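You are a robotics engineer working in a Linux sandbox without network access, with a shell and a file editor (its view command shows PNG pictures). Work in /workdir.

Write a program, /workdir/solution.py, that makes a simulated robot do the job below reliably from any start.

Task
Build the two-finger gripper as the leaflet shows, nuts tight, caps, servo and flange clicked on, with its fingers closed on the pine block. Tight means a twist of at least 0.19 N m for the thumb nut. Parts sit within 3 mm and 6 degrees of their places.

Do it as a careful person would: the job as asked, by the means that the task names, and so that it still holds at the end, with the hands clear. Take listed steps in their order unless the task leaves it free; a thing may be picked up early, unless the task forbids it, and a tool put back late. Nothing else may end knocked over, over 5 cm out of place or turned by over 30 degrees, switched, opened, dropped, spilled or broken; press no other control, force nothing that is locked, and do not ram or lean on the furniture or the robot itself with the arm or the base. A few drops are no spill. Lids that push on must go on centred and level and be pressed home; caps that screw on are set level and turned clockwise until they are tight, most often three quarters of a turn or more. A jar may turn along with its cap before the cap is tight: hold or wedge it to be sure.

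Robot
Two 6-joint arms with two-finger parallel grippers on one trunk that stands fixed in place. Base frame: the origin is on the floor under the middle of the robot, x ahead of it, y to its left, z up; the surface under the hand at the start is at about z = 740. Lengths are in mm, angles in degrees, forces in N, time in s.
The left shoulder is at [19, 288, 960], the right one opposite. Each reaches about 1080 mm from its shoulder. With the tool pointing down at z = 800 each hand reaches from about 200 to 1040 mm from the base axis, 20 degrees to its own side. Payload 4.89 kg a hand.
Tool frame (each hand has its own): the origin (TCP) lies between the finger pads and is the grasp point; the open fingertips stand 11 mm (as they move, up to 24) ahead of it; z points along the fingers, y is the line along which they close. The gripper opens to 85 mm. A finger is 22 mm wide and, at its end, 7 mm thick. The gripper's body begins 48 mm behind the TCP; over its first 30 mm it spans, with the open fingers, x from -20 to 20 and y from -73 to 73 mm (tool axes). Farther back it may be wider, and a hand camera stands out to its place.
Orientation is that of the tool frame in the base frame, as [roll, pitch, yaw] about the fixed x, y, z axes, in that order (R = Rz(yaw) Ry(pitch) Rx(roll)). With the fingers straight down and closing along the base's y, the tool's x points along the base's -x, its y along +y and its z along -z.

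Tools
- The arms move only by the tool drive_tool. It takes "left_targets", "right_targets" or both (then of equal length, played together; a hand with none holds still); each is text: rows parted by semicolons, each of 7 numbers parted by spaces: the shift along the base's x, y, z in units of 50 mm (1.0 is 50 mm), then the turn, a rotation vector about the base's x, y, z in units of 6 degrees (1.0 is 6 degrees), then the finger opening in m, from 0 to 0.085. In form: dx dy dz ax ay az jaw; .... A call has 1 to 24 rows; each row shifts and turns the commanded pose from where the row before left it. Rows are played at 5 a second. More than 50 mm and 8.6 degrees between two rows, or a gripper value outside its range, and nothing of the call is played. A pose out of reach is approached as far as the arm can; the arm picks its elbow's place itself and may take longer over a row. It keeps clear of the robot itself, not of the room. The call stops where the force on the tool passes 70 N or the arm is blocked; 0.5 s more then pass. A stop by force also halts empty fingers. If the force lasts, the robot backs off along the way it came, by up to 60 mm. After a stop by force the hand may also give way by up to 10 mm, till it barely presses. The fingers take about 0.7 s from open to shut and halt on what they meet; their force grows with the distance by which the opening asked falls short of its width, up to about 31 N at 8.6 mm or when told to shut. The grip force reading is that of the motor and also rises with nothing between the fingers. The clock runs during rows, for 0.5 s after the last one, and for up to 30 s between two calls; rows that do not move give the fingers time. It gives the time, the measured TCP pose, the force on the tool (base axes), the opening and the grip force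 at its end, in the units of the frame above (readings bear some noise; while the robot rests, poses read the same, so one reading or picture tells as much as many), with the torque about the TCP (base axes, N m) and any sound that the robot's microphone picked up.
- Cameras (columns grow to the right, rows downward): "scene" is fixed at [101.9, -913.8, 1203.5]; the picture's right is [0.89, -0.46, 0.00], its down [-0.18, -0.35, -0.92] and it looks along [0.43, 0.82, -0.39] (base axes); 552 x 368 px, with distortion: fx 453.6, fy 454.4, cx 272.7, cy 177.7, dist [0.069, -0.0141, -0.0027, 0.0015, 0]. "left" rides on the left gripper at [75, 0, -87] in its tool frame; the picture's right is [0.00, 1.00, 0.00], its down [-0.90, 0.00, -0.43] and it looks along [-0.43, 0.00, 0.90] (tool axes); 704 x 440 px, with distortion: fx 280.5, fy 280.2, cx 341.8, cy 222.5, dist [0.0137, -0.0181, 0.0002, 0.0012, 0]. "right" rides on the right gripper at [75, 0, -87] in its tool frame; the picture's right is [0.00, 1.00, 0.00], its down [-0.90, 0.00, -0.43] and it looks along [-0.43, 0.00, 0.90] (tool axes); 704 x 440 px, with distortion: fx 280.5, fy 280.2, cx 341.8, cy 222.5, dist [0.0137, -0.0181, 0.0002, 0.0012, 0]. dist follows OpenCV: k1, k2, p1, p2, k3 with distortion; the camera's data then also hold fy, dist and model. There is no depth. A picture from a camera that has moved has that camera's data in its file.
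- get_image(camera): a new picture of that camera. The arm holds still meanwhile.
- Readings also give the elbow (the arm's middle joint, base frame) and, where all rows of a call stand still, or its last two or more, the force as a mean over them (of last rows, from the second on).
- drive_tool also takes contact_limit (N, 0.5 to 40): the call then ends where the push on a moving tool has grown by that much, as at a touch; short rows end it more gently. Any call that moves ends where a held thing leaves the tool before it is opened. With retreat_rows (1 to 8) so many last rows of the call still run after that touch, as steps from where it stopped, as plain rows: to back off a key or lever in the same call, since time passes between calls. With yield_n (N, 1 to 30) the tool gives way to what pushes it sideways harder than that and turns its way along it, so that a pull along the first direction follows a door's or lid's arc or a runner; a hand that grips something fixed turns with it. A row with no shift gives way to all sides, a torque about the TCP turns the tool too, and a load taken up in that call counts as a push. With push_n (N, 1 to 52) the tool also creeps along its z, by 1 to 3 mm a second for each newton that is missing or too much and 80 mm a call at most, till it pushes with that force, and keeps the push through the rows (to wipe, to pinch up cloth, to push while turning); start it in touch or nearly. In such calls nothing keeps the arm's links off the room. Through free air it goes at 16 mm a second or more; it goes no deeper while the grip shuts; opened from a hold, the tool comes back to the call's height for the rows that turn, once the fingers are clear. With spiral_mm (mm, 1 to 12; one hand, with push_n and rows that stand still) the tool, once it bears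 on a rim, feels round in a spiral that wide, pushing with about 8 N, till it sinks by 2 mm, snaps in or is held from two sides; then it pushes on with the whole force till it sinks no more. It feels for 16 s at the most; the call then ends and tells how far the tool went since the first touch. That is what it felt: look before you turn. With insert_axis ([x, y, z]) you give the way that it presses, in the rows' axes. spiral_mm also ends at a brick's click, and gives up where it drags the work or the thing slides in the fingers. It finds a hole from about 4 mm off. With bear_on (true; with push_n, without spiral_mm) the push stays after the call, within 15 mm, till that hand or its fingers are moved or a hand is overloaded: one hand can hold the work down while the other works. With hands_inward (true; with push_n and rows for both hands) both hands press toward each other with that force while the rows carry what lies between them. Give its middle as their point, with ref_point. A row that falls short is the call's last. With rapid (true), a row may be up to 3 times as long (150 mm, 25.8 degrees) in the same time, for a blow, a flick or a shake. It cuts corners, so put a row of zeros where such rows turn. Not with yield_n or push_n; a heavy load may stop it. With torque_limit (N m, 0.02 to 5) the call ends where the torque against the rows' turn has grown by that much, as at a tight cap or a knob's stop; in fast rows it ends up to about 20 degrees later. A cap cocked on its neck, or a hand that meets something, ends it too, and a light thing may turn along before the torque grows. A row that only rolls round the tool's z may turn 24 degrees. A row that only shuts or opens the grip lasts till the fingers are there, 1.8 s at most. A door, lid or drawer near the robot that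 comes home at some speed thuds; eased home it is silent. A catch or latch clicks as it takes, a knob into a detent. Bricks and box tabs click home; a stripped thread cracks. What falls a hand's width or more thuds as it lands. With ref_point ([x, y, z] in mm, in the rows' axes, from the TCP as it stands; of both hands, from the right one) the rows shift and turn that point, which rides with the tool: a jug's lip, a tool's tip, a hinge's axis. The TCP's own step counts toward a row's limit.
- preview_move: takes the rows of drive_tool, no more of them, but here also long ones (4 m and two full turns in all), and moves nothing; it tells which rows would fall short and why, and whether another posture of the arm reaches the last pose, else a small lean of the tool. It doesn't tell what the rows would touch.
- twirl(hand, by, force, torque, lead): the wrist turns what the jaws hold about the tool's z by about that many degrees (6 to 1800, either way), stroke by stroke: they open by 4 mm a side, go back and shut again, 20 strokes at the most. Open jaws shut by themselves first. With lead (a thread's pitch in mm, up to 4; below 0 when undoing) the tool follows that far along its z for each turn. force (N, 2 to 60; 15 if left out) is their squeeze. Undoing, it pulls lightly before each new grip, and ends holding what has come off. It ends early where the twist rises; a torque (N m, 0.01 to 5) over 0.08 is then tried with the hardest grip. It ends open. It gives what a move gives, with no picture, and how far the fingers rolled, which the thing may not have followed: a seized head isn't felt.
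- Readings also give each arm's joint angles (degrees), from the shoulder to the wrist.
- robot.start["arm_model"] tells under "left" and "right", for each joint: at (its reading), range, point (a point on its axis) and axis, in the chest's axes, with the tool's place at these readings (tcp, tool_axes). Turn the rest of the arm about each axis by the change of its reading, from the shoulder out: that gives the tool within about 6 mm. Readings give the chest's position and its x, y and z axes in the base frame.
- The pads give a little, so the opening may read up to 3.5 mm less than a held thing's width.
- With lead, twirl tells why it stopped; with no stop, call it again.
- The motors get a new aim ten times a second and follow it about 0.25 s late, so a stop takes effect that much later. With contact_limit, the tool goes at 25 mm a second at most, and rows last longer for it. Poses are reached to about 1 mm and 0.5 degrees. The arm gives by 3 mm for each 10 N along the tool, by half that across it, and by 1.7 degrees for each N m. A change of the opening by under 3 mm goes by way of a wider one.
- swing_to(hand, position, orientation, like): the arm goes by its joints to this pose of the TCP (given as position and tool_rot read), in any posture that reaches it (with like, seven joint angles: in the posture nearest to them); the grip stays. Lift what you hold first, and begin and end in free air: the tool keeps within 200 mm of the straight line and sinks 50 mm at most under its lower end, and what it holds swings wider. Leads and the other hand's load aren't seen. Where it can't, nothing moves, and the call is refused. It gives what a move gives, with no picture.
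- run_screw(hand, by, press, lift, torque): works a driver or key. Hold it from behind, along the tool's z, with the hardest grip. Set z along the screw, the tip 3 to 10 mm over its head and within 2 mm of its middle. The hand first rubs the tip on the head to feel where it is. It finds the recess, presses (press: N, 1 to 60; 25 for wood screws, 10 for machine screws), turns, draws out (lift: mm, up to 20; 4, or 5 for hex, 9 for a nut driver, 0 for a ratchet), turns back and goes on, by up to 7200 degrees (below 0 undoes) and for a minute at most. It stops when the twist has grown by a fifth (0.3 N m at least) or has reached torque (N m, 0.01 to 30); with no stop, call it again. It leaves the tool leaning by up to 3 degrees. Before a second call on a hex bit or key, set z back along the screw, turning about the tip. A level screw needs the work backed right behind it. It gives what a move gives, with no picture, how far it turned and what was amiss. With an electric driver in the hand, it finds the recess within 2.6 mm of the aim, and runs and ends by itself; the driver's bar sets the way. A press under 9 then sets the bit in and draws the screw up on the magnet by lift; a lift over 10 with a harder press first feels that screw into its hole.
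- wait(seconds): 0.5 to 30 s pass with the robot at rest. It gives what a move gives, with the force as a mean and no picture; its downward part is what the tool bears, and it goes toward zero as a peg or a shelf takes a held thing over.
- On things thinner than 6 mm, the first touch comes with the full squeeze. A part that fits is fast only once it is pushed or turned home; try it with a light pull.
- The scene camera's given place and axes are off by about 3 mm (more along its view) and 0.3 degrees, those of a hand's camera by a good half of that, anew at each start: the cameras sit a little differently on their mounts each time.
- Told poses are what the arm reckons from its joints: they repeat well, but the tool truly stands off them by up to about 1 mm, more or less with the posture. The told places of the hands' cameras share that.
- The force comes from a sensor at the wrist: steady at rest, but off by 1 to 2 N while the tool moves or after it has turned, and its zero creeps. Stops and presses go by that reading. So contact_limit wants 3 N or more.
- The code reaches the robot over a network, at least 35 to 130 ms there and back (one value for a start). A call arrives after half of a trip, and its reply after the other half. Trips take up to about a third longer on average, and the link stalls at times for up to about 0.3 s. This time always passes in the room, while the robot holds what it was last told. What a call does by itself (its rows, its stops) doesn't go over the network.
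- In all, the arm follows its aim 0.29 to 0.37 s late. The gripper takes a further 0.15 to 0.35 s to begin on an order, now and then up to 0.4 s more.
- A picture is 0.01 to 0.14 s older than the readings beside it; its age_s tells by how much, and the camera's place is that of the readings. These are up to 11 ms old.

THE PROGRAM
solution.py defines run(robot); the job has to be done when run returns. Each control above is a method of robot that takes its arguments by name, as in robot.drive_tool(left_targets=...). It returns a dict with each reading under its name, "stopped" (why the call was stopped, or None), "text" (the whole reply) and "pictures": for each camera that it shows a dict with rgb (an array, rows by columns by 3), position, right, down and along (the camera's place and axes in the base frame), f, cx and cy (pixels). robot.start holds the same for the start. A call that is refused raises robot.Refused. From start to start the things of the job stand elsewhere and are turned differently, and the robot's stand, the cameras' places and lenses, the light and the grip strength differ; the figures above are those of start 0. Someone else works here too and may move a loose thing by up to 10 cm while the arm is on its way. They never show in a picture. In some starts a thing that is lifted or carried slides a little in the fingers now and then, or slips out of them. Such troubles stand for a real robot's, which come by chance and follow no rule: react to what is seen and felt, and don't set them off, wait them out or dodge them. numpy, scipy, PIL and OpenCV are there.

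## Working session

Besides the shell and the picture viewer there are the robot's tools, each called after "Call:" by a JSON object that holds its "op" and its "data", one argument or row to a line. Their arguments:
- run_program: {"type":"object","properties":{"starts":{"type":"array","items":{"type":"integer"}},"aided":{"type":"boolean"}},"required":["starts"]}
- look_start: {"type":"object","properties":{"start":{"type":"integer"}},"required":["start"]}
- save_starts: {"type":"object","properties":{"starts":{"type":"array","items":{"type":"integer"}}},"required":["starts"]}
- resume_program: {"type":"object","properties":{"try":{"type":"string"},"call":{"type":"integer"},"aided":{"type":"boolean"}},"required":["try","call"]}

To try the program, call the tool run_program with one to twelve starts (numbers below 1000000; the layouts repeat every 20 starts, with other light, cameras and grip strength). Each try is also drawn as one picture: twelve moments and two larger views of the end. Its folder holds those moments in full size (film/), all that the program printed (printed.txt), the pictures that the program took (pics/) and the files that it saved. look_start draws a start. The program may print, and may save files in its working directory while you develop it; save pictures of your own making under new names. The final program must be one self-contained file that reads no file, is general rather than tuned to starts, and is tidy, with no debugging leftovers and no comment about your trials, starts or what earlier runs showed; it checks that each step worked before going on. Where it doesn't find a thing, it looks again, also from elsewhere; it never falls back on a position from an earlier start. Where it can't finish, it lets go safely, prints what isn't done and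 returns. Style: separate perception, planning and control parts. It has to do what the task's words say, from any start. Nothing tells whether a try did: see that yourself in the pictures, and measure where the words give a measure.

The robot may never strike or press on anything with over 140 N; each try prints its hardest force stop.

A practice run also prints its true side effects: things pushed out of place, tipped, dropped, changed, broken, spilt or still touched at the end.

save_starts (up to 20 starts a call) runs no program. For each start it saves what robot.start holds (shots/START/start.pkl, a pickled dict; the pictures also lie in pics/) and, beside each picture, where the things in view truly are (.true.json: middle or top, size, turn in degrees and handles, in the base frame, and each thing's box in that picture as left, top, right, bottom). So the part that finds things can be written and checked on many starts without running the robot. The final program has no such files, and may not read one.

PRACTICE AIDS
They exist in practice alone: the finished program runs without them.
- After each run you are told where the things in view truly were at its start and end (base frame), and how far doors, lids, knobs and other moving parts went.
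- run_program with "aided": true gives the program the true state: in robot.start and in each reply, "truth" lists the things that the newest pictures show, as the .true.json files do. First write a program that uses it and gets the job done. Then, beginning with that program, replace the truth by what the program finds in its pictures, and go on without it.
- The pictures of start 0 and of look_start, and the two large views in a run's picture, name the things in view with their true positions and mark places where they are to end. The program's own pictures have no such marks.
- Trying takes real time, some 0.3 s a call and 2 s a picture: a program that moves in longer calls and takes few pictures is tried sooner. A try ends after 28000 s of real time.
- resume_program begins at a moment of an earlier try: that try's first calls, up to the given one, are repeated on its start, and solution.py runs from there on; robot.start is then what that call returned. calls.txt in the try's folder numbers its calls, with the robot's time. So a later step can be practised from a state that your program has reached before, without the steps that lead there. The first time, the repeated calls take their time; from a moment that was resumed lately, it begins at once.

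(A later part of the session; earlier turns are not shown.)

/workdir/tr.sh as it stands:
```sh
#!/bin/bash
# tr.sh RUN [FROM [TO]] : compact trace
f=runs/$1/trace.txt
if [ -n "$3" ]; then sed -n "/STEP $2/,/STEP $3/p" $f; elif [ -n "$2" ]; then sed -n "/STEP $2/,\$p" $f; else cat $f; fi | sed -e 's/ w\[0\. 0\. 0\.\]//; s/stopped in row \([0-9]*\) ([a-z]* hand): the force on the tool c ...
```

```bash
cd /workdir && grep -n "STEP" runs/039_start143/trace.txt; W=220 ./tr.sh 039_start143 "blue plain link" "gear cover" | head -120; cat runs/039_start143/printed.txt | tail -20
```

```text
51:STEP red gear link call 48 real 164 cpu 18
115:STEP blue gear link call 96 real 329 cpu 38
147:STEP red plain link call 117 real 384 cpu 40
176:STEP blue plain link call 136 real 434 cpu 42
240:STEP drive pinion call 187 real 607 cpu 64
269:STEP gear cover call 205 real 644 cpu 66
STEP blue plain link call 136 real 434 cpu 42
 137 t275.4 l n24 d[-25.29 551.01 22.83] w[ 0.31 0.12 132.8 ] j85.0 -> [419.4 463. 860.5] y0.6 F [-2.4, -1.8, 0.2] o 85.1 0.0 
 138 t278.5 l n12 d[-10.45 227.59 178.8 ] w[-0.07 0.15 54.85] j85.0 -> [ 409.4 690.8 1039.7] y55.3 F [-3.6, -1.9, 0.9] o 85.1 0.0 
 pick right [ 375.67 -199.68 753.47] yaw 3 tilt 0 cost 40.2 gap 6 pinch [55. 0. 12.] 60 RELAY
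 140 t282.5 r n16 d[ -19.07 467.28 -208.28] w[ 0. 0. 58.72] j85.0 -> [ 389.7 -222.1 830.5] y3.7 F [-4.9, 5.9, -4.0] o 84.8 0.1 
 141 LOOK 35 ['look_from', 'approach', 'do', 'build']
 pick right [ 376.48 -199.74 753.47] yaw 3 tilt 0 cost 37.8 gap 6 pinch [55. 0. 12.] 60 RELAY
 143 t286.2 r n4 d[ 0.81 -0.06 -25. ] w[0. 0. 0.02] j20.0 -> [ 390.6 -221.9 805.8] y3.7 F [-5.3, 5.7, -3.5] o 20.3 0.1 
 144 t287.1 r n1 d[ 0.83 -0.62 0. ] w[-0.16 -0.01 -0.18] j20.0 -> [ 391.9 -222.8 805.9] y3.2 F [-4.7, 6.2, -3.5] o 20.3 0.0 
 settled [-0.26 0.12 0.03] [0.29 0.12 0.27]
 145 t289.0 r n6 d[ 0. 0. -29.97] j20.0 {'cl': 5.0} -> [ 391.5 -222.6 775.6] y3.3 F [-0.5, -0.6, -0.1] o 20.3 0.0 
 146 t291.0 r n3 d[0. 0. 0.] j0.0 -> [ 391.5 -222.7 775.5] y3.3 F [0.3, -0.6, 0.2] o 8.0 24.3 
 147 LOOK 36 ['take', 'do', 'build', 'stepwise']
 held [-0.18 0.16 0.21 0.11 -0.13 -0.23] 0.64
 148 t292.3 r n2 d[ 0. 0. 14.] j0.0 {'cl': 14} -> [ 391.4 -223. 789.1] y3.3 F [-0.3, -0.1, -0.3] o 8.0 23.9 
 150 t298.6 r n15 d[ 148.11 -134.85 -0.64] w[ 0.21 0.08 -32.97] j0.0 -> [ 539.4 -357.7 789.3] y-29.7 F [1.2, -1.4, 0.6] o 8.0 24.6 
 151 t300.7 r n6 d[ 0. 0. -16.] j0.0 {'cl': 4} -> [ 539.5 -357.4 775.4] y-29.7 F [0.9, -0.4, 1.0] o 8.0 24.4 STOP r6 
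 152 t302.0 r n1 d[0. 0. 0.] j14.0 -> [ 539.5 -357.4 775.4] y-29.7 F [0.9, -0.5, 0.5] o 14.1 0.2 
 153 t303.1 r n2 d[ 0.04 0.04 30. ] j14.0 -> [ 539.4 -357.5 805.4] y-29.7 F [0.3, 0.6, -0.3] o 14.1 0.0 
TROUBLE 153 the plain link was put down
 154 t304.3 r n2 d[ 0. 0. 63.83] j14.0 -> [ 539.4 -357.3 869.8] y-29.7 F [0.3, -0.3, -0.3] o 14.1 0.1 
 155 t307.4 r n7 d[ 9.47 27.99 70. ] w[ 0.1 -0.05 29.77] j85.0 -> [ 548.9 -329.5 939.5] y0.0 F [-1.6, 1.3, -1.3] o 85.1 0.0 
 156 LOOK 37 ['look_from', 'look_down', 'look_round', 'hunt']
 157 t311.8 r n18 d[ -3.72 -13.62 -80. ] w[ 0. 0. 114.75] j85.0 -> [ 545.3 -342.2 859. ] y114.7 F [-5.4, 6.2, -3.8] o 85.1 0.0 
 158 LOOK 38 ['look_from', 'look_round', 'hunt', 'find']
 159 t316.5 r n19 d[-21.22 15. 0. ] w[ 0. 0. -120.] j85.0 -> [ 523.2 -326.7 859.2] y-4.9 F [-0.3, 0.9, -0.7] o 85.1 0.1 
 160 LOOK 39 ['look_from', 'look_round', 'hunt', 'find']
 161 t321.1 r n19 d[23.59 10.87 0. ] w[ 0. 0. -120.] j85.0 -> [ 546.9 -315.9 859.3] y-125.0 F [3.2, -3.8, 2.5] o 85.1 0.0 
 162 LOOK 40 ['look_from', 'look_round', 'hunt', 'find']
 hunt plain link site [ 539.51 -329.61] -> [ 539.39 -329.69 753.78] bed [319.58 44.71 14.56] tilt 0 low 0.3 grade 0.87
 pick right [ 539.39 -329.69 753.47] yaw -90 tilt 0 cost 8.4 gap 6 pinch [55. 0. 1.5] 0 
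 164 t337.8 r n8 d[ -8.7 -39.83 -38.78] w[ 0. 0. 35.42] j85.0 -> [ 537.8 -356.1 819.9] y-89.8 F [2.7, -3.5, 0.6] o 85.1 0.0 
 165 LOOK 41 ['look_from', 'approach', 'do', 'build']
 pick right [ 462.97 -374.3 753.47] yaw 58 tilt 0 cost 10.3 gap 6 pinch [55. 0. 1.5] 0 
 167 t343.5 r n22 d[-62.06 6.3 0. ] w[ 0. 0. 148.2] j85.0 -> [ 475.4 -350.2 820.5] y58.2 F [-4.2, 3.7, -3.9] o 85.1 0.0 
 168 LOOK 42 ['look_from', 'approach', 'do', 'build']
 pick right [ 463.15 -374.18 753.47] yaw 59 tilt 0 cost 7.5 gap 6 pinch [55. 0. 1.5] 0 
 170 t345.9 r n4 d[ 0.11 0.16 -15. ] w[0. 0. 0.17] j28.0 -> [ 475.3 -350.2 805.2] y58.4 F [-3.3, 5.0, -3.3] o 28.5 0.1 
 171 t346.8 r n1 d[ 1.77 -0.42 0. ] w[-0.29 -0.01 0.11] j28.0 -> [ 477.3 -350.6 805.1] y58.9 F [-3.9, 5.3, -3.2] o 28.5 0.1 
 settled [ 0.21 -0.12 0.33] [ 0.14 0.03 -0.36]
 172 t349.1 r n8 d[ 0. 0. -39.67] j28.0 {'cl': 5.0} -> [ 477.3 -350.8 765.8] y58.9 F [0.6, -1.2, 0.0] o 28.5 0.1 
 173 t350.8 r n3 d[0. 0. 0.] j4.0 -> [ 477.3 -350.8 765.7] y58.9 F [0.2, -1.0, -0.5] o 16.0 24.8 
 174 LOOK 43 ['take', 'do', 'build', 'stepwise']
 held [-0.18 0.09 0.16 -0.01 0.32 -0.21] 0.67
 175 t352.2 r n2 d[ 0. 0. 14.] j4.0 {'cl': 14} -> [ 477.4 -350.7 779.1] y58.9 F [-0.4, -0.1, -0.5] o 16.0 25.1 
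 176 t356.9 r n18 d[ 66.45 262.72 39.41] w[ 0.12 -0.27 -106.56] j4.0 -> [543.5 -87.9 818.4] y-47.7 F [4.4, -5.2, 3.2] o 16.0 25.3 
 177 t358.5 r n4 d[ 0. 0. -19.] j4.0 {'cl': 12} -> [544. -87.8 799.3] y-47.7 F [0.2, 0.2, -0.1] o 16.0 24.7 
 178 LOOK 44 ['look_at_load', 'line_up', 'h', 'mount']
 held [ 0.33 -0.07 -0.07 -0. -0.27 0.12] 0.39
 followed [ 0.33 -0.07 -0.07 -0. -0.27 0.12] 0.39
 bed [ 0.43 -0.18 -0.25 0.01 -0.03 0.03] 0.79
 goal [544.05 -87.85 781.66] -47.75 tilt 0.05
 179 t359.7 r n1 d[ 0.3 0.03 -5.18] w[ 0.21 0.15 -0.1 ] j4.0 -> [543.7 -87.6 794.4] y-47.7 F [0.1, -0.2, -0.9] o 16.0 24.1 
 180 t360.7 r n1 d[ 0.28 -0.2 0. ] w[-0.13 -0.05 -0.04] j4.0 -> [543.7 -87.6 794.3] y-47.7 F [0.0, -0.8, -0.6] o 16.0 25.2 
 181 t361.6 r n1 d[ 0.21 -0.15 0. ] w[-0.1 -0.04 -0.03] j4.0 -> [543.7 -87.6 794.4] y-47.7 F [0.1, -0.5, -0.8] o 16.0 24.7 
 settled [ 0.35 -0.25 0.26] [-0.16 -0.06 -0.05]
 182 t363.9 r n9 d[ 0. 0. -16.74] j4.0 {'cl': 7} -> [544.3 -88.2 783.2] y-47.7 F [0.3, 0.6, 1.2] o 16.0 24.8 STOP r9 
 183 t365.8 r n6 d[ 0. 0. -7.54] j4.0 {'cl': 15} -> [544.4 -88.1 783.2] y-47.7 F [-0.5, -0.1, 1.0] o 16.0 24.6 STOP r6 
 184 t367.4 r n1 d[0. 0. 0.] j22.0 -> [544.4 -88.2 783.2] y-47.7 F [0.2, -0.4, -0.5] o 22.4 0.1 
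 185 t368.4 r n1 d[ 0.02 -0.07 20. ] j22.0 -> [544.2 -88.2 803. ] y-47.7 F [0.1, 0.7, -0.7] o 22.4 0.0 
 186 t370.1 r n5 d[ 0.33 -0.17 33.42] w[-0.16 -0.06 -0.05] j85.0 -> [544.1 -88.4 836.6] y-48.2 F [0.1, -0.5, 0.1] o 85.1 0.1 
 187 LOOK 45 ['look_from', 'confirm', 'mount', 'do']
 bed [ 0.11 -0.15 -0.35 -0. -0.01 0.01] 0.81
 mounted blue plain link [37.07 12.02 16.3 ] 42.28 was [37.05 12. 16.3 ] 42.20 0.47
STEP drive pinion call 187 real 607 cpu 64
 pick right [348.49 85.08 751.87] yaw -28 tilt 0 cost 2.3 gap 6 pinch [ 0. 0. 12.] -30 
 189 t373.4 r n10 d[-195.56 172.93 -5.7 ] w[-0.05 -0.01 19.62] j85.0 -> [349. 84.3 830.3] y-28.4 F [-0.6, 1.3, 0.0] o 85.1 0.0 
 190 LOOK 46 ['look_from', 'approach', 'do', 'build']
 pick right [349.17 85.05 751.87] yaw -28 tilt 0 cost 1.0 gap 6 pinch [ 0. 0. 12.] -30 
 192 t376.2 r n4 d[ 0.68 -0.03 -35. ] w[ 0. 0. -0.07] j21.8 -> [349.5 84.5 795.7] y-28.4 F [-0.5, 1.2, -0.8] o 21.1 0.1 
 settled [-0.33 0.55 0.25] [0.14 0.04 0.19]
 193 t377.7 r n4 d[ 0. 0. -19.75] j21.8 {'cl': 5.0} -> [349.4 84.5 776.4] y-28.4 F [-1.0, -0.7, -0.6] o 21.1 0.1 
 194 t379.9 r n3 d[0. 0. 0.] j0.0 -> [349.5 84.5 776.4] y-28.4 F [-0.6, -0.7, -0.1] o 9.9 24.4 
 195 LOOK 47 ['take', 'do', 'build', 'stepwise']
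 held [ 0.51 0.02 -0.06 -0. -0.38 0.5 ] 0.71
 196 t381.2 r n2 d[ 0. 0. 14.] j0.0 {'cl': 14} -> [349.1 84.6 790. ] y-28.4 F [0.0, 0.1, 0.0] o 9.9 25.0 
 197 t384.9 r n12 d[157.74 -57.39 39.81] w[ 0.08 0.37 60.91] j0.0 -> [507.1 26.6 829.7] y32.5 F [-1.9, 4.1, -1.8] o 9.9 25.2 
 198 t386.4 r n4 d[ 0. 0. -19.] j0.0 {'cl': 12} -> [507.3 26.7 811.3] y32.5 F [-0.9, -0.5, -1.1] o 9.9 24.4 
 199 LOOK 48 ['look_at_load', 'line_up', 'h', 'mount']
 held [-0.26 -0.16 -0.02 0.02 0.01 -0.21] 0.61
 followed [-0.26 -0.16 -0.02 0.02 0.01 -0.21] 0.61
 bed [ 0.09 0.14 -0.06 0. -0.02 0.06] 0.72
 mounted blue gear link [-0.03 24.14 16.3 ] 42.11 was [-0.04 24.09 16.3 ] 42.20 0.69
 goal [507.44 27.54 792.72] 32.93 tilt 0.25
 200 t387.7 r n1 d[ 0.19 0.42 -5.04] w[-0. -0.04 0.42] j0.0 -> [507. 27.4 806. ] y33.0 F [-0.4, 0.0, -1.2] o 9.9 24.9 
 settled [ 0.44 0.14 -0.28] [-0.32 0.09 -0.06]
 201 t390.3 r n9 d[ 0. 0. -17.28] j0.0 {'cl': 7} -> [507.4 27.4 792.3] y33.0 F [0.1, -0.2, 0.5] o 9.9 24.7 STOP r9 
 202 t391.9 r n1 d[0. 0. 0.] j15.9 -> [507.4 27.4 792.3] y33.0 F [0.2, -0.2, -0.3] o 16.0 0.1 
 203 t392.8 r n1 d[ 0.04 -0.06 20. ] j15.9 -> [507.4 27.4 812. ] y33.0 F [0.1, 0.1, -0.6] o 16.0 0.1 
 204 t394.5 r n5 d[ 0.4 0.19 35.35] w[-0.32 0.09 -0.06] j85.0 -> [507.4 27.1 848.2] y32.9 F [-1.0, 0.0, 0.4] o 85.1 0.0 
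 205 LOOK 49 ['look_from', 'confirm', 'mount', 'do']
 bed [ 0.11 -0.19 0.16 0.02 -0.03 0.05] 0.77
 mounted drive pinion [-37.03 11.99 16.3 ] 153.33 was [-37.1 12. 16.3] 153.23 0.63
STEP gear cover call 205 real 644 cpu 66
Stopped: the gear cover has slipped. Not done: mounting the gear cover, mounting the rear thumb nut, mounting the front thumb nut, mounting the flange, mounting the servo, mounting the red finger, mounting the blue finger, mounting the rear red cap, mounting the front red cap, mounting the rear blue cap, mounting the front blue cap, mounting the red pad, mounting the blue pad, mounting the pine block, closing the fingers.
calls 814 step gear cover real 2342
```

```bash
cd /workdir && cat src/c_kit.py src/g_plan.py src/f_close.py src/j_handle.py
```

```text
# ======================================================================================
# The kit. The bed's frame lies on the table between the gear pins, with x toward the
# pocket and y toward the blue finger. A part's frame lies in its underside.
# ======================================================================================

PLATE, LINK_TOP, FINGER_TOP, SHOULDER, COVER_TOP, NEST_TOP = 16.3, 26.3, 36.3, 27.2, 35.2, 26.7
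GEAR_PIN, LINK_PIN, PINION_PIN, FLANGE_PINS = (0.0, 24.0), (37.05, 12.0), (-37.1, 12.0), (-116.1, 12.0)
STUDS, POCKET = (-82.1, 58.05), 164.3
LINK_LENGTH, BLADE = 55.0, (98.6, 13.9)
OPEN_ANGLE, SHUT_ANGLE = 42.0, 30.0
BLUE_TOOTH, RED_TOOTH, GEAR_PITCH, PINION_PITCH = 60.0, 63.75, 22.5, 36.0


def pin(x, y, radius, z0, z1, paint=METAL, weight=0.6, bevel=1.0):
    return Solid(circle(x, y, radius, 20), z0, z1, paint, bevel=bevel, weight=weight, foot=0.3)


def bed_model():
    half = np.vstack([arc(82, 46, 14, 0, 90, 4), [[-5, 58], [-125.8, 27], [-128.5, 24.5], [-130, 20]]])
    solids = [Solid(rectangle(-150, 230, -87.9, 87.9), 0, 10, WARM, foot=0, weight=0.7),
              Solid(np.vstack([half, mirrored(half)]), 10, PLATE, METAL, foot=0),
              Solid(rectangle(106.1, 222.2, -70, 70, 6), 10, NEST_TOP, METAL, foot=0, rims=0,
                    holes=[rectangle(116, 212.6, -29, 29)]),
              pin(*PINION_PIN, 4, PLATE, LINK_TOP, weight=1)]
    for side in (1, -1):
        for (x, y), top in ((GEAR_PIN, LINK_TOP), (LINK_PIN, LINK_TOP), (FLANGE_PINS, 30.6)):
            solids.append(pin(x, side * y, 4, PLATE, top, weight=1))
    for x in STUDS:
        solids += [pin(x, 0, 6, PLATE, SHOULDER, weight=1, bevel=0), pin(x, 0, 3.9, SHOULDER, 43.55, weight=1)]
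    return Model(solids, 2.0)


def gear_model(first_tooth, paint):
    neck = math.degrees(math.asin(8 / 20.4))
    outline = np.vstack([arc(LINK_LENGTH, 0, 8, -90, 90, 11), arc(0, 0, 20.4, neck, first_tooth - 10, 5),
                         teeth(first_tooth, GEAR_PITCH, 12, [(20.3, 2.5), (23.5, 2.43), (26.5, 1.07)]),
                         arc(0, 0, 20.4, first_tooth + 11 * GEAR_PITCH + 10, 360 - neck, 4)])
    return Model([Solid(outline, 0, 10, paint, holes=[circle(0, 0, 4.6)]), pin(LINK_LENGTH, 0, 4, 10, 28.5)])


def link_model():
    outline = round_hull([(0, 0, 8), (LINK_LENGTH, 0, 8)])
    return Model([Solid(outline, 0, 10, METAL, holes=[circle(0, 0, 4.6)]), pin(LINK_LENGTH, 0, 4, 10, 28.5)])


def pinion_model():
    outline = teeth(0, PINION_PITCH, 10, [(11.3, 2.08), (14.5, 2.39), (17.4, 1.05)])
    return Model([Solid(outline, 0, 10, WARM, sockets=[circle(0, 0, 4.6)]), pin(0, 0, 4.9, 10, 25.3, WARM)])


def finger_model(paint, flip):
    outline = flip(round_hull([(0, 0, 9.45), (111.5, 13.8, 5.95), (37, 12, 9.45)]))
    blade = flip(rectangle(BLADE[0] - 15.35, BLADE[0] + 15.35, BLADE[1] - 3.5, BLADE[1] + 3.5))
    return Model([Solid(outline, 0, 10, paint, holes=[flip(circle(0, 0, 4.6)), flip(circle(37, 12, 4.6))]),
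                  Solid(blade, 10, 32, paint, foot=0.2)])


def cover_model():
    holes = [circle(-82.1, 0, 4.6), circle(58, 0, 4.8), circle(*PINION_PIN, 5.7)]
    return Model([Solid(rectangle(-94, 70, -27, 27, 12), 0, 8, DARK, holes=holes, rims=0.6),
                  pin(-15, 12, 3, 8, 14.8)], 1.6)


def nut_model():
    bore = [circle(0, 0, 4.4)]
    return Model([Solid(circle(0, 0, 7.5), 0, 5, WARM, sockets=bore),
                  Solid(circle(0, 0, 12.85, 48), 5, 18, WARM, bore, foot=0.3, rims=0.7)])


def cap_model():
    return Model([Solid(circle(0, 0, 8, 40), 0, 15.5, WARM, sockets=[circle(0, 0, 4.2)], bevel=1.9, rims=0.6)])


def servo_model():
    outline = rectangle(-11.4, 30.4, -11.45, 11.45, 1.5, 3)
    return Model([Solid(outline, 0, 14, DARK, weight=0.7), Solid(outline, 14, 30, WARM, foot=0, weight=0.5),
                  Solid(outline, 30, 39.7, DARK, foot=0), pin(0, 0, 6.7, 39.7, 41.5, PALE, 1.5, 0)])


def flange_model():
    upright = twist((-10.2, 0, 26), (0, -90, 0))
    return Model([Solid(circle(0, 0, 12), 7.7, 11.4, MIRROR, frame=upright, weight=0.3),
                  Solid(circle(0, 0, 26, 48), 0, 7.7, MIRROR, frame=upright, foot=1),
                  Solid(rectangle(-10.2, 9.8, -22, 22), 0, 26, METAL, [circle(0, y, 4.3) for y in (12, -12)],
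                        foot=0.2, rims=1),
                  Solid(rectangle(-17.4, -10.7, -11, 11), 48, 49.5, METAL, weight=0)])


THROUGH = "through"


class Kind:
    """A kind of part. period is the turn after which it looks the same, 0 if it is round.

    grasps, for mounting it, are (x, y, yaw, width, height of the fingertips, cost). pinches, for
    shifting it or standing it up, are (x, y, z, yaw, width). A yaw of None stands for any, and
    THROUGH for jaws on its top and underside. flips are the tumbles that leave it the same.
    """

    def __init__(self, name, model, grasps, pinches, period=360.0, flips=()):
        self.name, self.model, self.grasps, self.pinches = name, model, grasps, pinches
        self.period, self.flips = period, [(0, 0, 0), *flips]


def along(xs, width, tips):
    return [(x, 0, 0, width, tips, abs(x - xs[0]) / 5) for x in xs]


def gear_kind(name, first_tooth, paint):
    return Kind(name, gear_model(first_tooth, paint), along((35, 39, 45), 16, 1.5),
                [(39, 0, 5, 0, 16), (50, 0, 5, 0, 16), (LINK_LENGTH, 0, 19, None, 8)]
                + [(x, y, 5, THROUGH, 10) for x, y in ((36, 0), (-14, 0), (0, 14), (0, -14))])


def finger_kind(name, paint, side):
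    boss, blade = (37.47, side * 8.96), (BLADE[0], side * BLADE[1])
    return Kind(name, finger_model(paint, np.array if side > 0 else mirrored),
                [(*boss, side * 8.85, 25.2, 1.5, 0), (*blade, 0, 7, 13, 12)],
                [(*boss, 5, side * 8.85, 25.2), (*blade, 21, 0, 7), (*blade, 16, THROUGH, 32)]
                + [(x, side * y, 5, THROUGH, 10) for x, y in ((60, 11), (37, 9), (12, 3))])


RED_GEAR, BLUE_GEAR = gear_kind("red gear link", RED_TOOTH, RED), gear_kind("blue gear link", BLUE_TOOTH, BLUE)
RED_FINGER, BLUE_FINGER = finger_kind("red finger", RED, 1), finger_kind("blue finger", BLUE, -1)
LINK = Kind("plain link", link_model(), along((52, 55, 40, 28, 15), 16, 1.5),
            [(x, 0, 5, 0, 16) for x in (28, 8, 48)]
            + [(LINK_LENGTH, 0, 19, None, 8), (27.5, 0, 5, 90, 71), (28, 0, 5, THROUGH, 10), (6, 0, 5, THROUGH, 10)])
PINION = Kind("drive pinion", pinion_model(), [(0, 0, None, 9.8, 12, 0)],
              [(0, 0, 18, None, 9.8), (0, 0, 5, None, 34.2)], PINION_PITCH)
COVER = Kind("gear cover", cover_model(), along((-12, -25, 1, -40, 16), 54, 1.5),
             [(x, 0, 4, 0, 54) for x in (-12, -40, 16, -68, 44)] + [(x, -15, 4, THROUGH, 8) for x in (-55, 20)])
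NUT = Kind("thumb nut", nut_model(), [(0, 0, None, 25.7, 4, 0), (0, 0, None, 25.7, 11.5, 6)],
           [(0, 0, 11.5, None, 25.7), (0, 0, 9, THROUGH, 18)], 0)
FLANGE = Kind("flange", flange_model(), [(2.5, 0, 180, 44, tips, cost) for tips, cost in ((6, 0), (13, 2), (19, 6))],
              [(2.5, 0, 15, 0, 44), (-5.9, 0, 19, 90, 31.4), (-14, 0, 26, 0, 52), (2, 0, 13, THROUGH, 26)])
SERVO = Kind("servo", servo_model(), [(9.5, 0, 0, 22.9, 14, 0), (9.5, 0, 90, 41.8, 14, 3), (9.5, 0, 0, 22.9, 28, 5)],
             [(9.5, 0, 21, 0, 22.9), (9.5, 0, 21, 90, 41.8), (19, 0, 19.85, THROUGH, 39.7)])
CAP = Kind("pivot cap", cap_model(), [(0, 0, None, 16, 3, 0)],
           [(0, 0, 7.5, None, 16), (0, 0, 7.75, THROUGH, 15.5)], 0)
PAD = Kind("finger pad", Model([Solid(rectangle(-21, 21, -9.9, 9.9, 3), 0, 24, DARK,
                                      [rectangle(-16.2, 16.2, -4.25, 4.25)], rims=0.5)]),
           [(0, 0, 0, 19.8, 6, 0), (0, 0, 0, 19.8, 13, 2), (0, 0, 90, 42, 6, 3), (0, 0, 90, 42, 13, 5)],
           [(0, 0, 12, 0, 19.8), (0, 0, 12, 90, 42), (0, 0, 12, THROUGH, 24)], 180.0, [(180, 0, 0)])
BLOCK = Kind("pine block", Model([Solid(rectangle(-46.5, 46.5, -27.5, 27.5), 0, 93, WARM)], 2.5),
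             along((0, 18, -18), 55, 62), [(0, 0, 58, 0, 55), (0, 0, 76, 0, 55)], 180.0,
             [(0, turn, 0) for turn in (90, 180, 270)])
KINDS = (RED_GEAR, BLUE_GEAR, LINK, PINION, COVER, NUT, FLANGE, SERVO, RED_FINGER, BLUE_FINGER, CAP, PAD, BLOCK)

BED = bed_model()
LEAFLET = Model([Solid(np.array([[0, 0], [282, 0], [141, 276.0]]), -214, 214, METAL, foot=1,
                       frame=twist(turn=(90, 0, 0)))], 4.0)


# The hand's frame lies in the TCP with z up the fingers and the camera toward -x.
TOOL_TO_HAND = np.diag([-1.0, 1.0, -1.0, 1.0])
WIDE_OPEN = 85.0
HAND_BODY = [(-20, 20, -36, 36, 48, 78), (-20, 20, -73, 73, 52, 92), (-45, 58, -45, 45, 78, 200),
             (-100, -30, -24, 24, 72, 120), (-65, 65, -65, 65, 170, 300)]
FINGER_SIZES = [(11, 0, 7.5, 0, 38), (8, 0, 14, 5, 38), (19.5, -1, 17, 38, 70), (14, 0, 32, 42, 70)]
FINGER_BACKS = [(9, 0, 18, 9, 42), (10, 0, 22.5, 18, 42), (11.5, 0, 27, 27, 42), (13, 0, 31, 35, 42)]


def tip_reach(opening):
    """How far the fingertips stand ahead of the TCP."""
    return math.sqrt(57.15 ** 2 - (opening / 2 - 5.5) ** 2) - 32.4


def pinch_point(opening):
    return pose(z=4 - tip_reach(opening))


def paired(narrow, wide, sizes):
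    """Boxes on both fingers, from (half width, inner, outer, low, high) reckoned from a pad's tip."""
    tip, boxes = -tip_reach(narrow), []
    for half_x, inner, outer, low, high in sizes:
        y0, y1 = narrow / 2 + inner, wide / 2 + outer
        boxes += [(-half_x, half_x, y0, y1, tip + low, tip + high), (-half_x, half_x, -y1, -y0, tip + low, tip + high)]
    return boxes


def hand_boxes(narrow, wide):
    """Boxes (x0, x1, y0, y1, z0, z1) that hold the hand at all openings between the two."""
    return np.array(HAND_BODY + paired(narrow, wide, FINGER_SIZES + FINGER_BACKS), float)
# ======================================================================================
# Planning: the leaflet's steps
# ======================================================================================

SIDES = (("red", -1), ("blue", 1))


class Step:
    """One part to mount.

    seat(mounted) is its pose on the bed, which may follow the parts named in rests_on; lead_in is
    how far above its seat it can first touch; finish is "drop", "click" or "screw"; peek is how
    far the hand has to go aside for its camera to see the seat; search is how far round it may
    feel for the seat if it sticks on the rim; run_up is how far before its seat a tall part is
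    squared up and looked at, so that it crosses the bed's edge end on.
    """

    def __init__(self, name, kind, seat, lead_in, finish="drop", rests_on=(), peek=0.0, search=0.0, run_up=0.0):
        self.name, self.kind, self.seat, self.lead_in = name, kind, seat, lead_in
        self.finish, self.rests_on, self.peek, self.search, self.run_up = finish, rests_on, peek, search, run_up

    def is_seated(self, T, mounted):
        """Whether a part at this pose on the bed lies on its seat, or a nut on its thread."""
        bores, on_thread = self.kind.model.bores, self.finish == "screw"
        misses = carry(T, bores) - carry(self.seat(mounted), bores)
        misses[:, 2] -= misses[:, 2].clip(0, self.lead_in * on_thread)
        return tilt_of(T) < (10 if on_thread else 4) and np.linalg.norm(misses, axis=1).max() < 2.2


def pinion_seat(mounted):
    """The pinion turned so that a gap of it faces the blue gear's nearest tooth."""
    toward = math.degrees(math.atan2(PINION_PIN[1] - GEAR_PIN[1], PINION_PIN[0] - GEAR_PIN[0]))
    past = wrap(BLUE_TOOTH + yaw_of(mounted["blue gear link"].pose) - toward, GEAR_PITCH)
    return pose(*PINION_PIN, PLATE, toward + 180 + PINION_PITCH / 2 - past * PINION_PITCH / GEAR_PITCH)


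def finger_seat(colour, side):
    def seat(mounted):
        a, b = (carry(mounted[f"{colour} {link} link"].pose, (LINK_LENGTH, 0, 0)) for link in ("gear", "plain"))
        yaw = math.degrees(math.atan2(b[1] - a[1], b[0] - a[0]) - math.atan2(-side * 12, 37))
        return pose(*(a + b)[:2] / 2, LINK_TOP, yaw) @ pose(-18.5, side * 6)
    return seat


def leaflet_steps():
    def fixed(*where):
        return lambda mounted: pose(*where)

    def turned_as(name, x, y, sense=1):
        return lambda mounted: pose(x, y, PLATE, sense * yaw_of(mounted[name].pose))

    def on_finger(name, x, y):
        return lambda mounted: mounted[name].pose @ pose(x, y, FINGER_TOP - LINK_TOP)

    steps = [Step("red gear link", RED_GEAR, fixed(GEAR_PIN[0], -GEAR_PIN[1], PLATE, -OPEN_ANGLE), 10),
             Step("blue gear link", BLUE_GEAR, turned_as("red gear link", *GEAR_PIN, -1), 10,
                  rests_on=["red gear link"])]
    steps += [Step(f"{colour} plain link", LINK, turned_as(f"{colour} gear link", LINK_PIN[0], side * LINK_PIN[1]), 10)
              for colour, side in SIDES]
    steps += [Step("drive pinion", PINION, pinion_seat, 10, rests_on=["blue gear link"]),
              Step("gear cover", COVER, fixed(0, 0, SHOULDER), 16.4)]
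    steps += [Step(f"{which} thumb nut", NUT, fixed(x, 0, COVER_TOP), 8.4, "screw")
              for which, x in zip(("rear", "front"), STUDS)]
    steps += [Step("flange", FLANGE, fixed(FLANGE_PINS[0], 0, PLATE), 14.3, "click"),
              Step("servo", SERVO, fixed(*PINION_PIN, COVER_TOP), 6.8, "click")]
    steps += [Step(f"{colour} finger", kind, finger_seat(colour, side), 18.5,
                   rests_on=[f"{colour} gear link", f"{colour} plain link"])
              for (colour, side), kind in zip(SIDES, (RED_FINGER, BLUE_FINGER))]
    steps += [Step(f"{which} {colour} cap", CAP, on_finger(f"{colour} finger", x, -side * y), 8.5, "click",
                   [f"{colour} finger"])
              for colour, side in SIDES for which, x, y in (("rear", 0, 0), ("front", 37, 12))]
    steps += [Step(f"{colour} pad", PAD, on_finger(f"{colour} finger", BLADE[0], -side * BLADE[1]), 22,
                   rests_on=[f"{colour} finger"], peek=42, search=2) for colour, side in SIDES]
    return steps + [Step("pine block", BLOCK, fixed(POCKET, 0, 10), 16.7, run_up=145)]


def swung(mounted, links, yaw):
    """The mounted parts as they stand when these links are at a yaw."""
    moved = dict(mounted)
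    for name in links:
        moved[name] = Thing(mounted[name].kind, pose(*mounted[name].pose[:3, 3], yaw))
    for step in leaflet_steps():
        if step.name in carried_by(mounted, links):
            moved[step.name] = Thing(step.kind, step.seat(moved))
    return moved


def carried_by(mounted, links):
    """The finger on these links, and its caps and pad, as far as they are mounted."""
    colour = links[0].split()[0]
    return [name for name in mounted if colour in name.split() and "link" not in name]


def swinging_links(mounted, colour):
    """The mounted links of one side, in groups that swing as one."""
    links = [name for name in (f"{colour} gear link", f"{colour} plain link") if name in mounted]
    return [links] if f"{colour} finger" in mounted else [[name] for name in links]


def link_out_of_line(mounted, slack):
    """A link that has been knocked round, and the yaw that it should have; None if there is none."""
    for colour, side in SIDES:
        for name, *_ in swinging_links(mounted, colour):
            yaw, limit = side * OPEN_ANGLE, 4
            if "plain" in name:
                yaw, limit = yaw_of(mounted[f"{colour} gear link"].pose), 1.4
            if abs(yaw_of(mounted[name].pose) - yaw) > limit + slack:
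                return name, yaw
    return None


def pad_gap(mounted, colour):
    """How far a pad stands off the block."""
    middle = (inverse(mounted["pine block"].pose) @ mounted[f"{colour} pad"].pose)[:3, 3]
    return abs(middle[1]) - BLOCK.model.high[1] - PAD.model.high[1]


def cap_push(mounted, colour, side):
    """The points, in the bed's frame, through which the rear cap's outer side is pushed to shut a finger."""
    angles = np.linspace(side * yaw_of(mounted[f"{colour} gear link"].pose) + 9, SHUT_ANGLE - 0.5, 12)
    return [(GEAR_PIN[0] + x, side * (GEAR_PIN[1] + y + CAP.model.high[1]), FINGER_TOP + 3)
            for x, y in LINK_LENGTH * np.column_stack([np.cos(np.radians(angles)), np.sin(np.radians(angles))])]


def pad_push(mounted, colour, side):
    """The points through which a pad's outer face is pushed to lay it against the block."""
    x, y = mounted[f"{colour} pad"].pose[:2, 3]
    gap = pad_gap(mounted, colour)
    return [(x, y + side * (PAD.model.high[1] + off), FINGER_TOP + 3) for off in np.linspace(7, -gap - 0.6, 10)]
# ======================================================================================
# Perception: the camera's mount, the bed and the held part from close by
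# ======================================================================================

def calibrate(views, bed, beside):
    """The change of the camera's pose on its mount, and the bed's pose, that make all views agree."""
    def placed(x):
        return twist(x[:3], x[3:6]), bed @ pose(x[6], x[7], 0, x[8])

    def layout(x):
        change, T = placed(x)
        cameras = [inverse(view.place @ change) for view in views]
        return [(view, BED, camera @ T, [(model, camera @ P) for model, P in beside])
                for view, camera in zip(views, cameras)]

    x, support = fit_edges(layout, [3] * 3 + [0.4] * 3 + [6, 6, 2], (10, 7, 4, 3, 2, 1.5))
    return placed(x) + (support,)


def fit_bed(view, scene, held=()):
    """The bed's pose as this picture has it, which takes up the arm's errors at this posture."""
    hiding = scene.standing()[2:] + list(held)
    hiding = [(model, T) for model, T in hiding if np.linalg.norm(T[:2, 3] - scene.bed[:2, 3]) < 330]
    below = pose(*view.hand[:2, 3], scene.level + PLATE)
    return fit_pose([view], BED, scene.bed, (1, 1, 0.5, 0.08, 0.08, 0.25), (5, 3, 2, 1.5), hiding, below)


def fit_mounted(view, scene, bed, name, held=(), changes=(np.eye(4),)):
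    """A mounted part's pose in the bed's frame, and the share of its edges met; the fit begins at each change."""
    thing = scene.mounted[name]
    hiding = [(other.kind.model, bed @ other.pose) for other in scene.mounted.values() if other is not thing]
    swings = thing.kind in (RED_GEAR, BLUE_GEAR, LINK, PINION)
    spread = (0.1, 0.1, 0, 0, 0, 2) if swings else (1, 1, 0, 0, 0, 0.7 if thing.kind.period else 0)
    T, support = max((fit_pose([view], thing.kind.model, bed @ thing.pose @ change, spread, (6, 4, 2, 1.5),
                               hiding + [(BED, bed)] + list(held)) for change in changes), key=lambda fit: fit[1])
    return inverse(bed) @ T, support


def support_if_propped(view, scene, bed, name, lift):
    """The best share of a mounted part's edges that is met with one end of it, or both, up to so far off its seat."""
    thing = scene.mounted[name]
    model, supports = thing.kind.model, []
    hiding = [(other.kind.model, bed @ other.pose) for other in scene.mounted.values() if other is not thing]
    for rear, front in lift * np.array([(1, 0), (0, 1), (1, 1), (0.6, 0), (0, 0.6), (0.6, 0.6)]):
        pitch = math.degrees(math.atan2(rear - front, model.high[0] - model.low[0]))
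        T = bed @ thing.pose @ twist((model.middle[0], 0, (rear + front) / 2), (0, pitch, 0)) @ pose(-model.middle[0])
        supports.append(fit_pose([view], model, T, (1, 1, 0, 0, 0, 1), (6, 4, 2, 1.5), hiding + [(BED, bed)])[1])
    return max(supports)


def fit_swing(view, bed, mounted_at, names, angles):
    """The angle at which these parts, which swing together, go best with a picture.

    mounted_at(angle) gives all mounted parts. The fit begins at each angle; the first is the likeliest.
    """
    camera = inverse(view.place) @ bed

    def layout(x):
        placed = {name: (thing.kind.model, camera @ thing.pose) for name, thing in mounted_at(x[0]).items()}
        return [(view, *placed[name], [(BED, camera)] + [item for other, item in placed.items() if other != name])
                for name in names]

    fits = [fit_edges(layout, [300], (5, 3, 1.5), [angle]) for angle in angles]
    return max(fits, key=lambda fit: fit[1] + 0.03 * (fit is fits[0]))[0][0]


def fit_held(view, kind, held, spread=(1, 0.3, 0.3, 0.2, 0.7), change=np.eye(4)):
    """A held part's pose in the hand's frame, and the share of its edges met; the fit begins at the change."""
    pinch = view.hand @ pinch_point(view.opening)
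    spin = 0 if not kind.period else 3 if kind is PINION else 0.4
    T = pinch @ change @ inverse(pinch) @ view.hand @ held
    T, support = fit_pose([view], kind.model, T, (*spread, spin), about=pinch)
    return inverse(view.hand) @ T, support


def follow_held(view, kind, held):
    """The same for a part that was seen in the jaws before, and may since have slid down or pivoted."""
    def merit(fit):
        change = inverse(pinch_point(view.opening)) @ fit[0] @ inverse(held) @ pinch_point(view.opening)
        aside, down = np.abs(change[[0, 2], 3])
        pivot = tilt_of(fit[0] @ inverse(still[0]))
        return fit[1] - 0.06 * max(0, aside - 0.4) - 0.012 * down - 0.04 * min(pivot, 3)

    still = fit_held(view, kind, held)
    changes = [twist((0, 0, -slide), (0, pivot, 0)) for slide in (0, 3, 7, 12) for pivot in (0, 4, -4, 10, -10)]
    fits = [fit_held(view, kind, held, (0.1, 0.3, 3, 0.2, 2), change) for change in changes]
    return max([still, *fits], key=merit)
# ======================================================================================
# Control: finding, taking and leaving parts
# ======================================================================================

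class Handler(Workplace):
    """Handles loose parts; lost lists those that have to be looked for."""

    CHOICES = 150

    def __init__(self, robot):
        super().__init__(robot)
        self.lost = []

    def likely_spots(self, kind, site):
        """Where to look for a part: at the site, wherever its paint shows on the table, and on the bed."""
        if site is not None:
            yield site
        side, seen = self.arm.reach.side, []
        for sign, (x, y) in itertools.product((side, -side), self.SURVEY_SPOTS):
            view = self.look_down(x, sign * y, self.SURVEY_HEIGHT - 40)
            self.scene.recheck([view])
            for spot in self.scene.strange_spots(view, kind):
                if all(np.linalg.norm(spot - other) > 70 for other in seen):
                    seen.append(spot)
                    yield spot
        yield from carry(self.scene.bed, [(40, 0, 0), (160, 0, 0), (-80, 0, 0)])

    def hunt(self, kind, spot):
        views = self.look_round(spot)
        self.scene.recheck(views, spot)
        return Hunt(self.scene, views, kind, spot).best()

    def find(self, kind, site):
        """Finds a part, however it lies, and adds it to the scene; tells whether it could."""
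        best, found = Hunt.FAIR, None
        for spot in self.likely_spots(kind, site):
            grade, thing = self.hunt(kind, spot)
            if grade > 0.7 * Hunt.FAIR and np.linalg.norm(thing.middle[:2] - spot[:2]) > 50:
                grade, thing = self.hunt(kind, thing.middle)
            if grade > best:
                best, found = grade, thing
            if best > (Hunt.FAIR + 0.05 if spot is site else Hunt.SURE):
                break
        if found:
            self.scene.add(found)
        return found is not None

    def choose(self, planner, things, arms):
        """The best pick that one of these arms can get to; None if there is none."""
        picks = itertools.islice(planner.ranked(things, {arm.side: arm.aim for arm in arms}), self.CHOICES)
        return next((pick for pick in picks if self.can_visit(pick.side, pick.hand)), None)

    def approach(self, kind, planner):
        """Brings an open hand over a part of this kind, seen just now; one that has fallen goes first."""
        scene, site = self.scene, None
        for _ in range(5):
            if not (scene.all_of(kind) or self.find(kind, site)):
                raise DeadEnd(f"no {kind.name} was found")
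            fallen = [thing for thing in scene.all_of(kind) if not scene.stands_on_table(thing)]
            pick = self.choose(planner, fallen or scene.all_of(kind), self.arms.values())
            if pick is None:
                raise DeadEnd(f"no hand can take the {kind.name} as it lies")
            site = pick.thing.middle
            try:
                view = self.look_from(pick.hand @ pose(z=55))
            except Trouble:
                planner.failed.append(pick.hand)
                raise
            scene.recheck([view], site)
            if fallen and pick.thing not in scene.loose:
                raise Lost(kind, site, "has moved")
            scene.discover([view])
            if pick.thing in scene.loose:
                closer = self.choose(planner, [pick.thing], [self.arm])
                if closer is not None and closer.cost < pick.cost + 20:
                    return closer
        raise Trouble(f"the {kind.name} wasn't seen from close by")

    def grip_at(self, goal, width, gap, slack=3.0):
        """Comes along the fingers to a pose, or slack short of it; tells whether they then grip that width."""
        arm, axis = self.arm, goal[:3, 2]
        opening = arm.jaw = min(width + 2 * gap, WIDE_OPEN)
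        back = backed_off(goal, hand_boxes(width - 1, opening), self.scene.obstacles())
        self.travel(back)
        arm.settle(back, axis, [(0, 0, -20)], 0.8 if gap > 4 else 0.6)
        arm.feel(axis * ((goal - arm.pose)[:3, 3] @ axis))
        if arm.is_at(goal, slack) and arm.grip(width):
            return True
        arm.set_jaw(opening)
        arm.go(back, 20)
        return False

    def take(self, pick, planner):
        """Grips a part and lifts it, unless it shows in the jaws otherwise than planned or is stuck."""
        arm, scene, grasp, thing = self.arm, self.scene, pick.grasp, pick.thing
        gripped = self.grip_at(pick.hand, grasp.width, pick.gap, 3 if pick.direct else 7)
        scene.loose.remove(thing)
        if gripped:
            held, support = fit_held(arm.look(), thing.kind, grasp.held(arm.pose, thing.pose))
            arm.load = Load(thing.kind, grasp.width, held)
            as_planned = not pick.direct or support > 0.32 - 0.04 * len(planner.failed)
            if as_planned and arm.feel((0, 0, 14 if scene.stands_on_table(thing) else 30), 14, 7):
                return
            arm.lower(arm.pose[2, 3] - pick.hand[2, 3])
            self.let_go()
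        planner.failed.append(pick.hand)
        raise Lost(thing.kind, thing.middle, "couldn't be taken")

    def let_go(self):
        """Opens the jaws and draws back, tipping a part that leans the way the hand does; gives its place."""
        arm, load = self.arm, self.arm.load
        arm.relax()
        T = arm.pose @ load.held
        arm.set_jaw(max(load.width, arm.opening) + RELEASE)
        if tilt_of(T) > 20:
            arm.feel(np.append(14 * arm.aim[:2, 2], 0))
        self.draw_back(carry(T, load.kind.model.points))
        return carry(T, load.kind.model.middle)

    def draw_back(self, points=()):
        arm = self.arm
        arm.go(backed_off(arm.aim, arm.boxes, np.vstack([self.scene.obstacles(), *points])), 20)

    def put_down(self, planner):
        """Leaves the held part on a free spot of the table, as upright as the hand allows."""
        arm, load = self.arm, self.arm.load
        places = itertools.islice(planner.resting_places(arm.side, arm.aim, load), self.CHOICES)
        T = next((T for T in places if self.can_visit(arm.side, T @ inverse(load.held))), None)
        if T is None:
            raise DeadEnd(f"there is no place to put the {load.kind.name}")
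        self.travel(raised(T @ inverse(load.held), 14 + load.sag))
        arm.lower(load.sag + (16 if lowest_point(T, load.kind) < self.scene.level + 0.5 else 14), 4, 3)
        self.lost.append(Lost(load.kind, self.let_go(), "was put down"))

    def clear_up(self, planner):
        """Empties the hand and finds all that is lost."""
        if self.arm.load:
            self.put_down(planner)
        elif self.lost:
            self.draw_back()
        while self.lost:
            self.arm.lift(max(0.0, self.scene.level + 130 - self.arm.aim[2, 3]), 40)
            self.find(self.lost[0].kind, self.lost[0].site)
            del self.lost[0]
```

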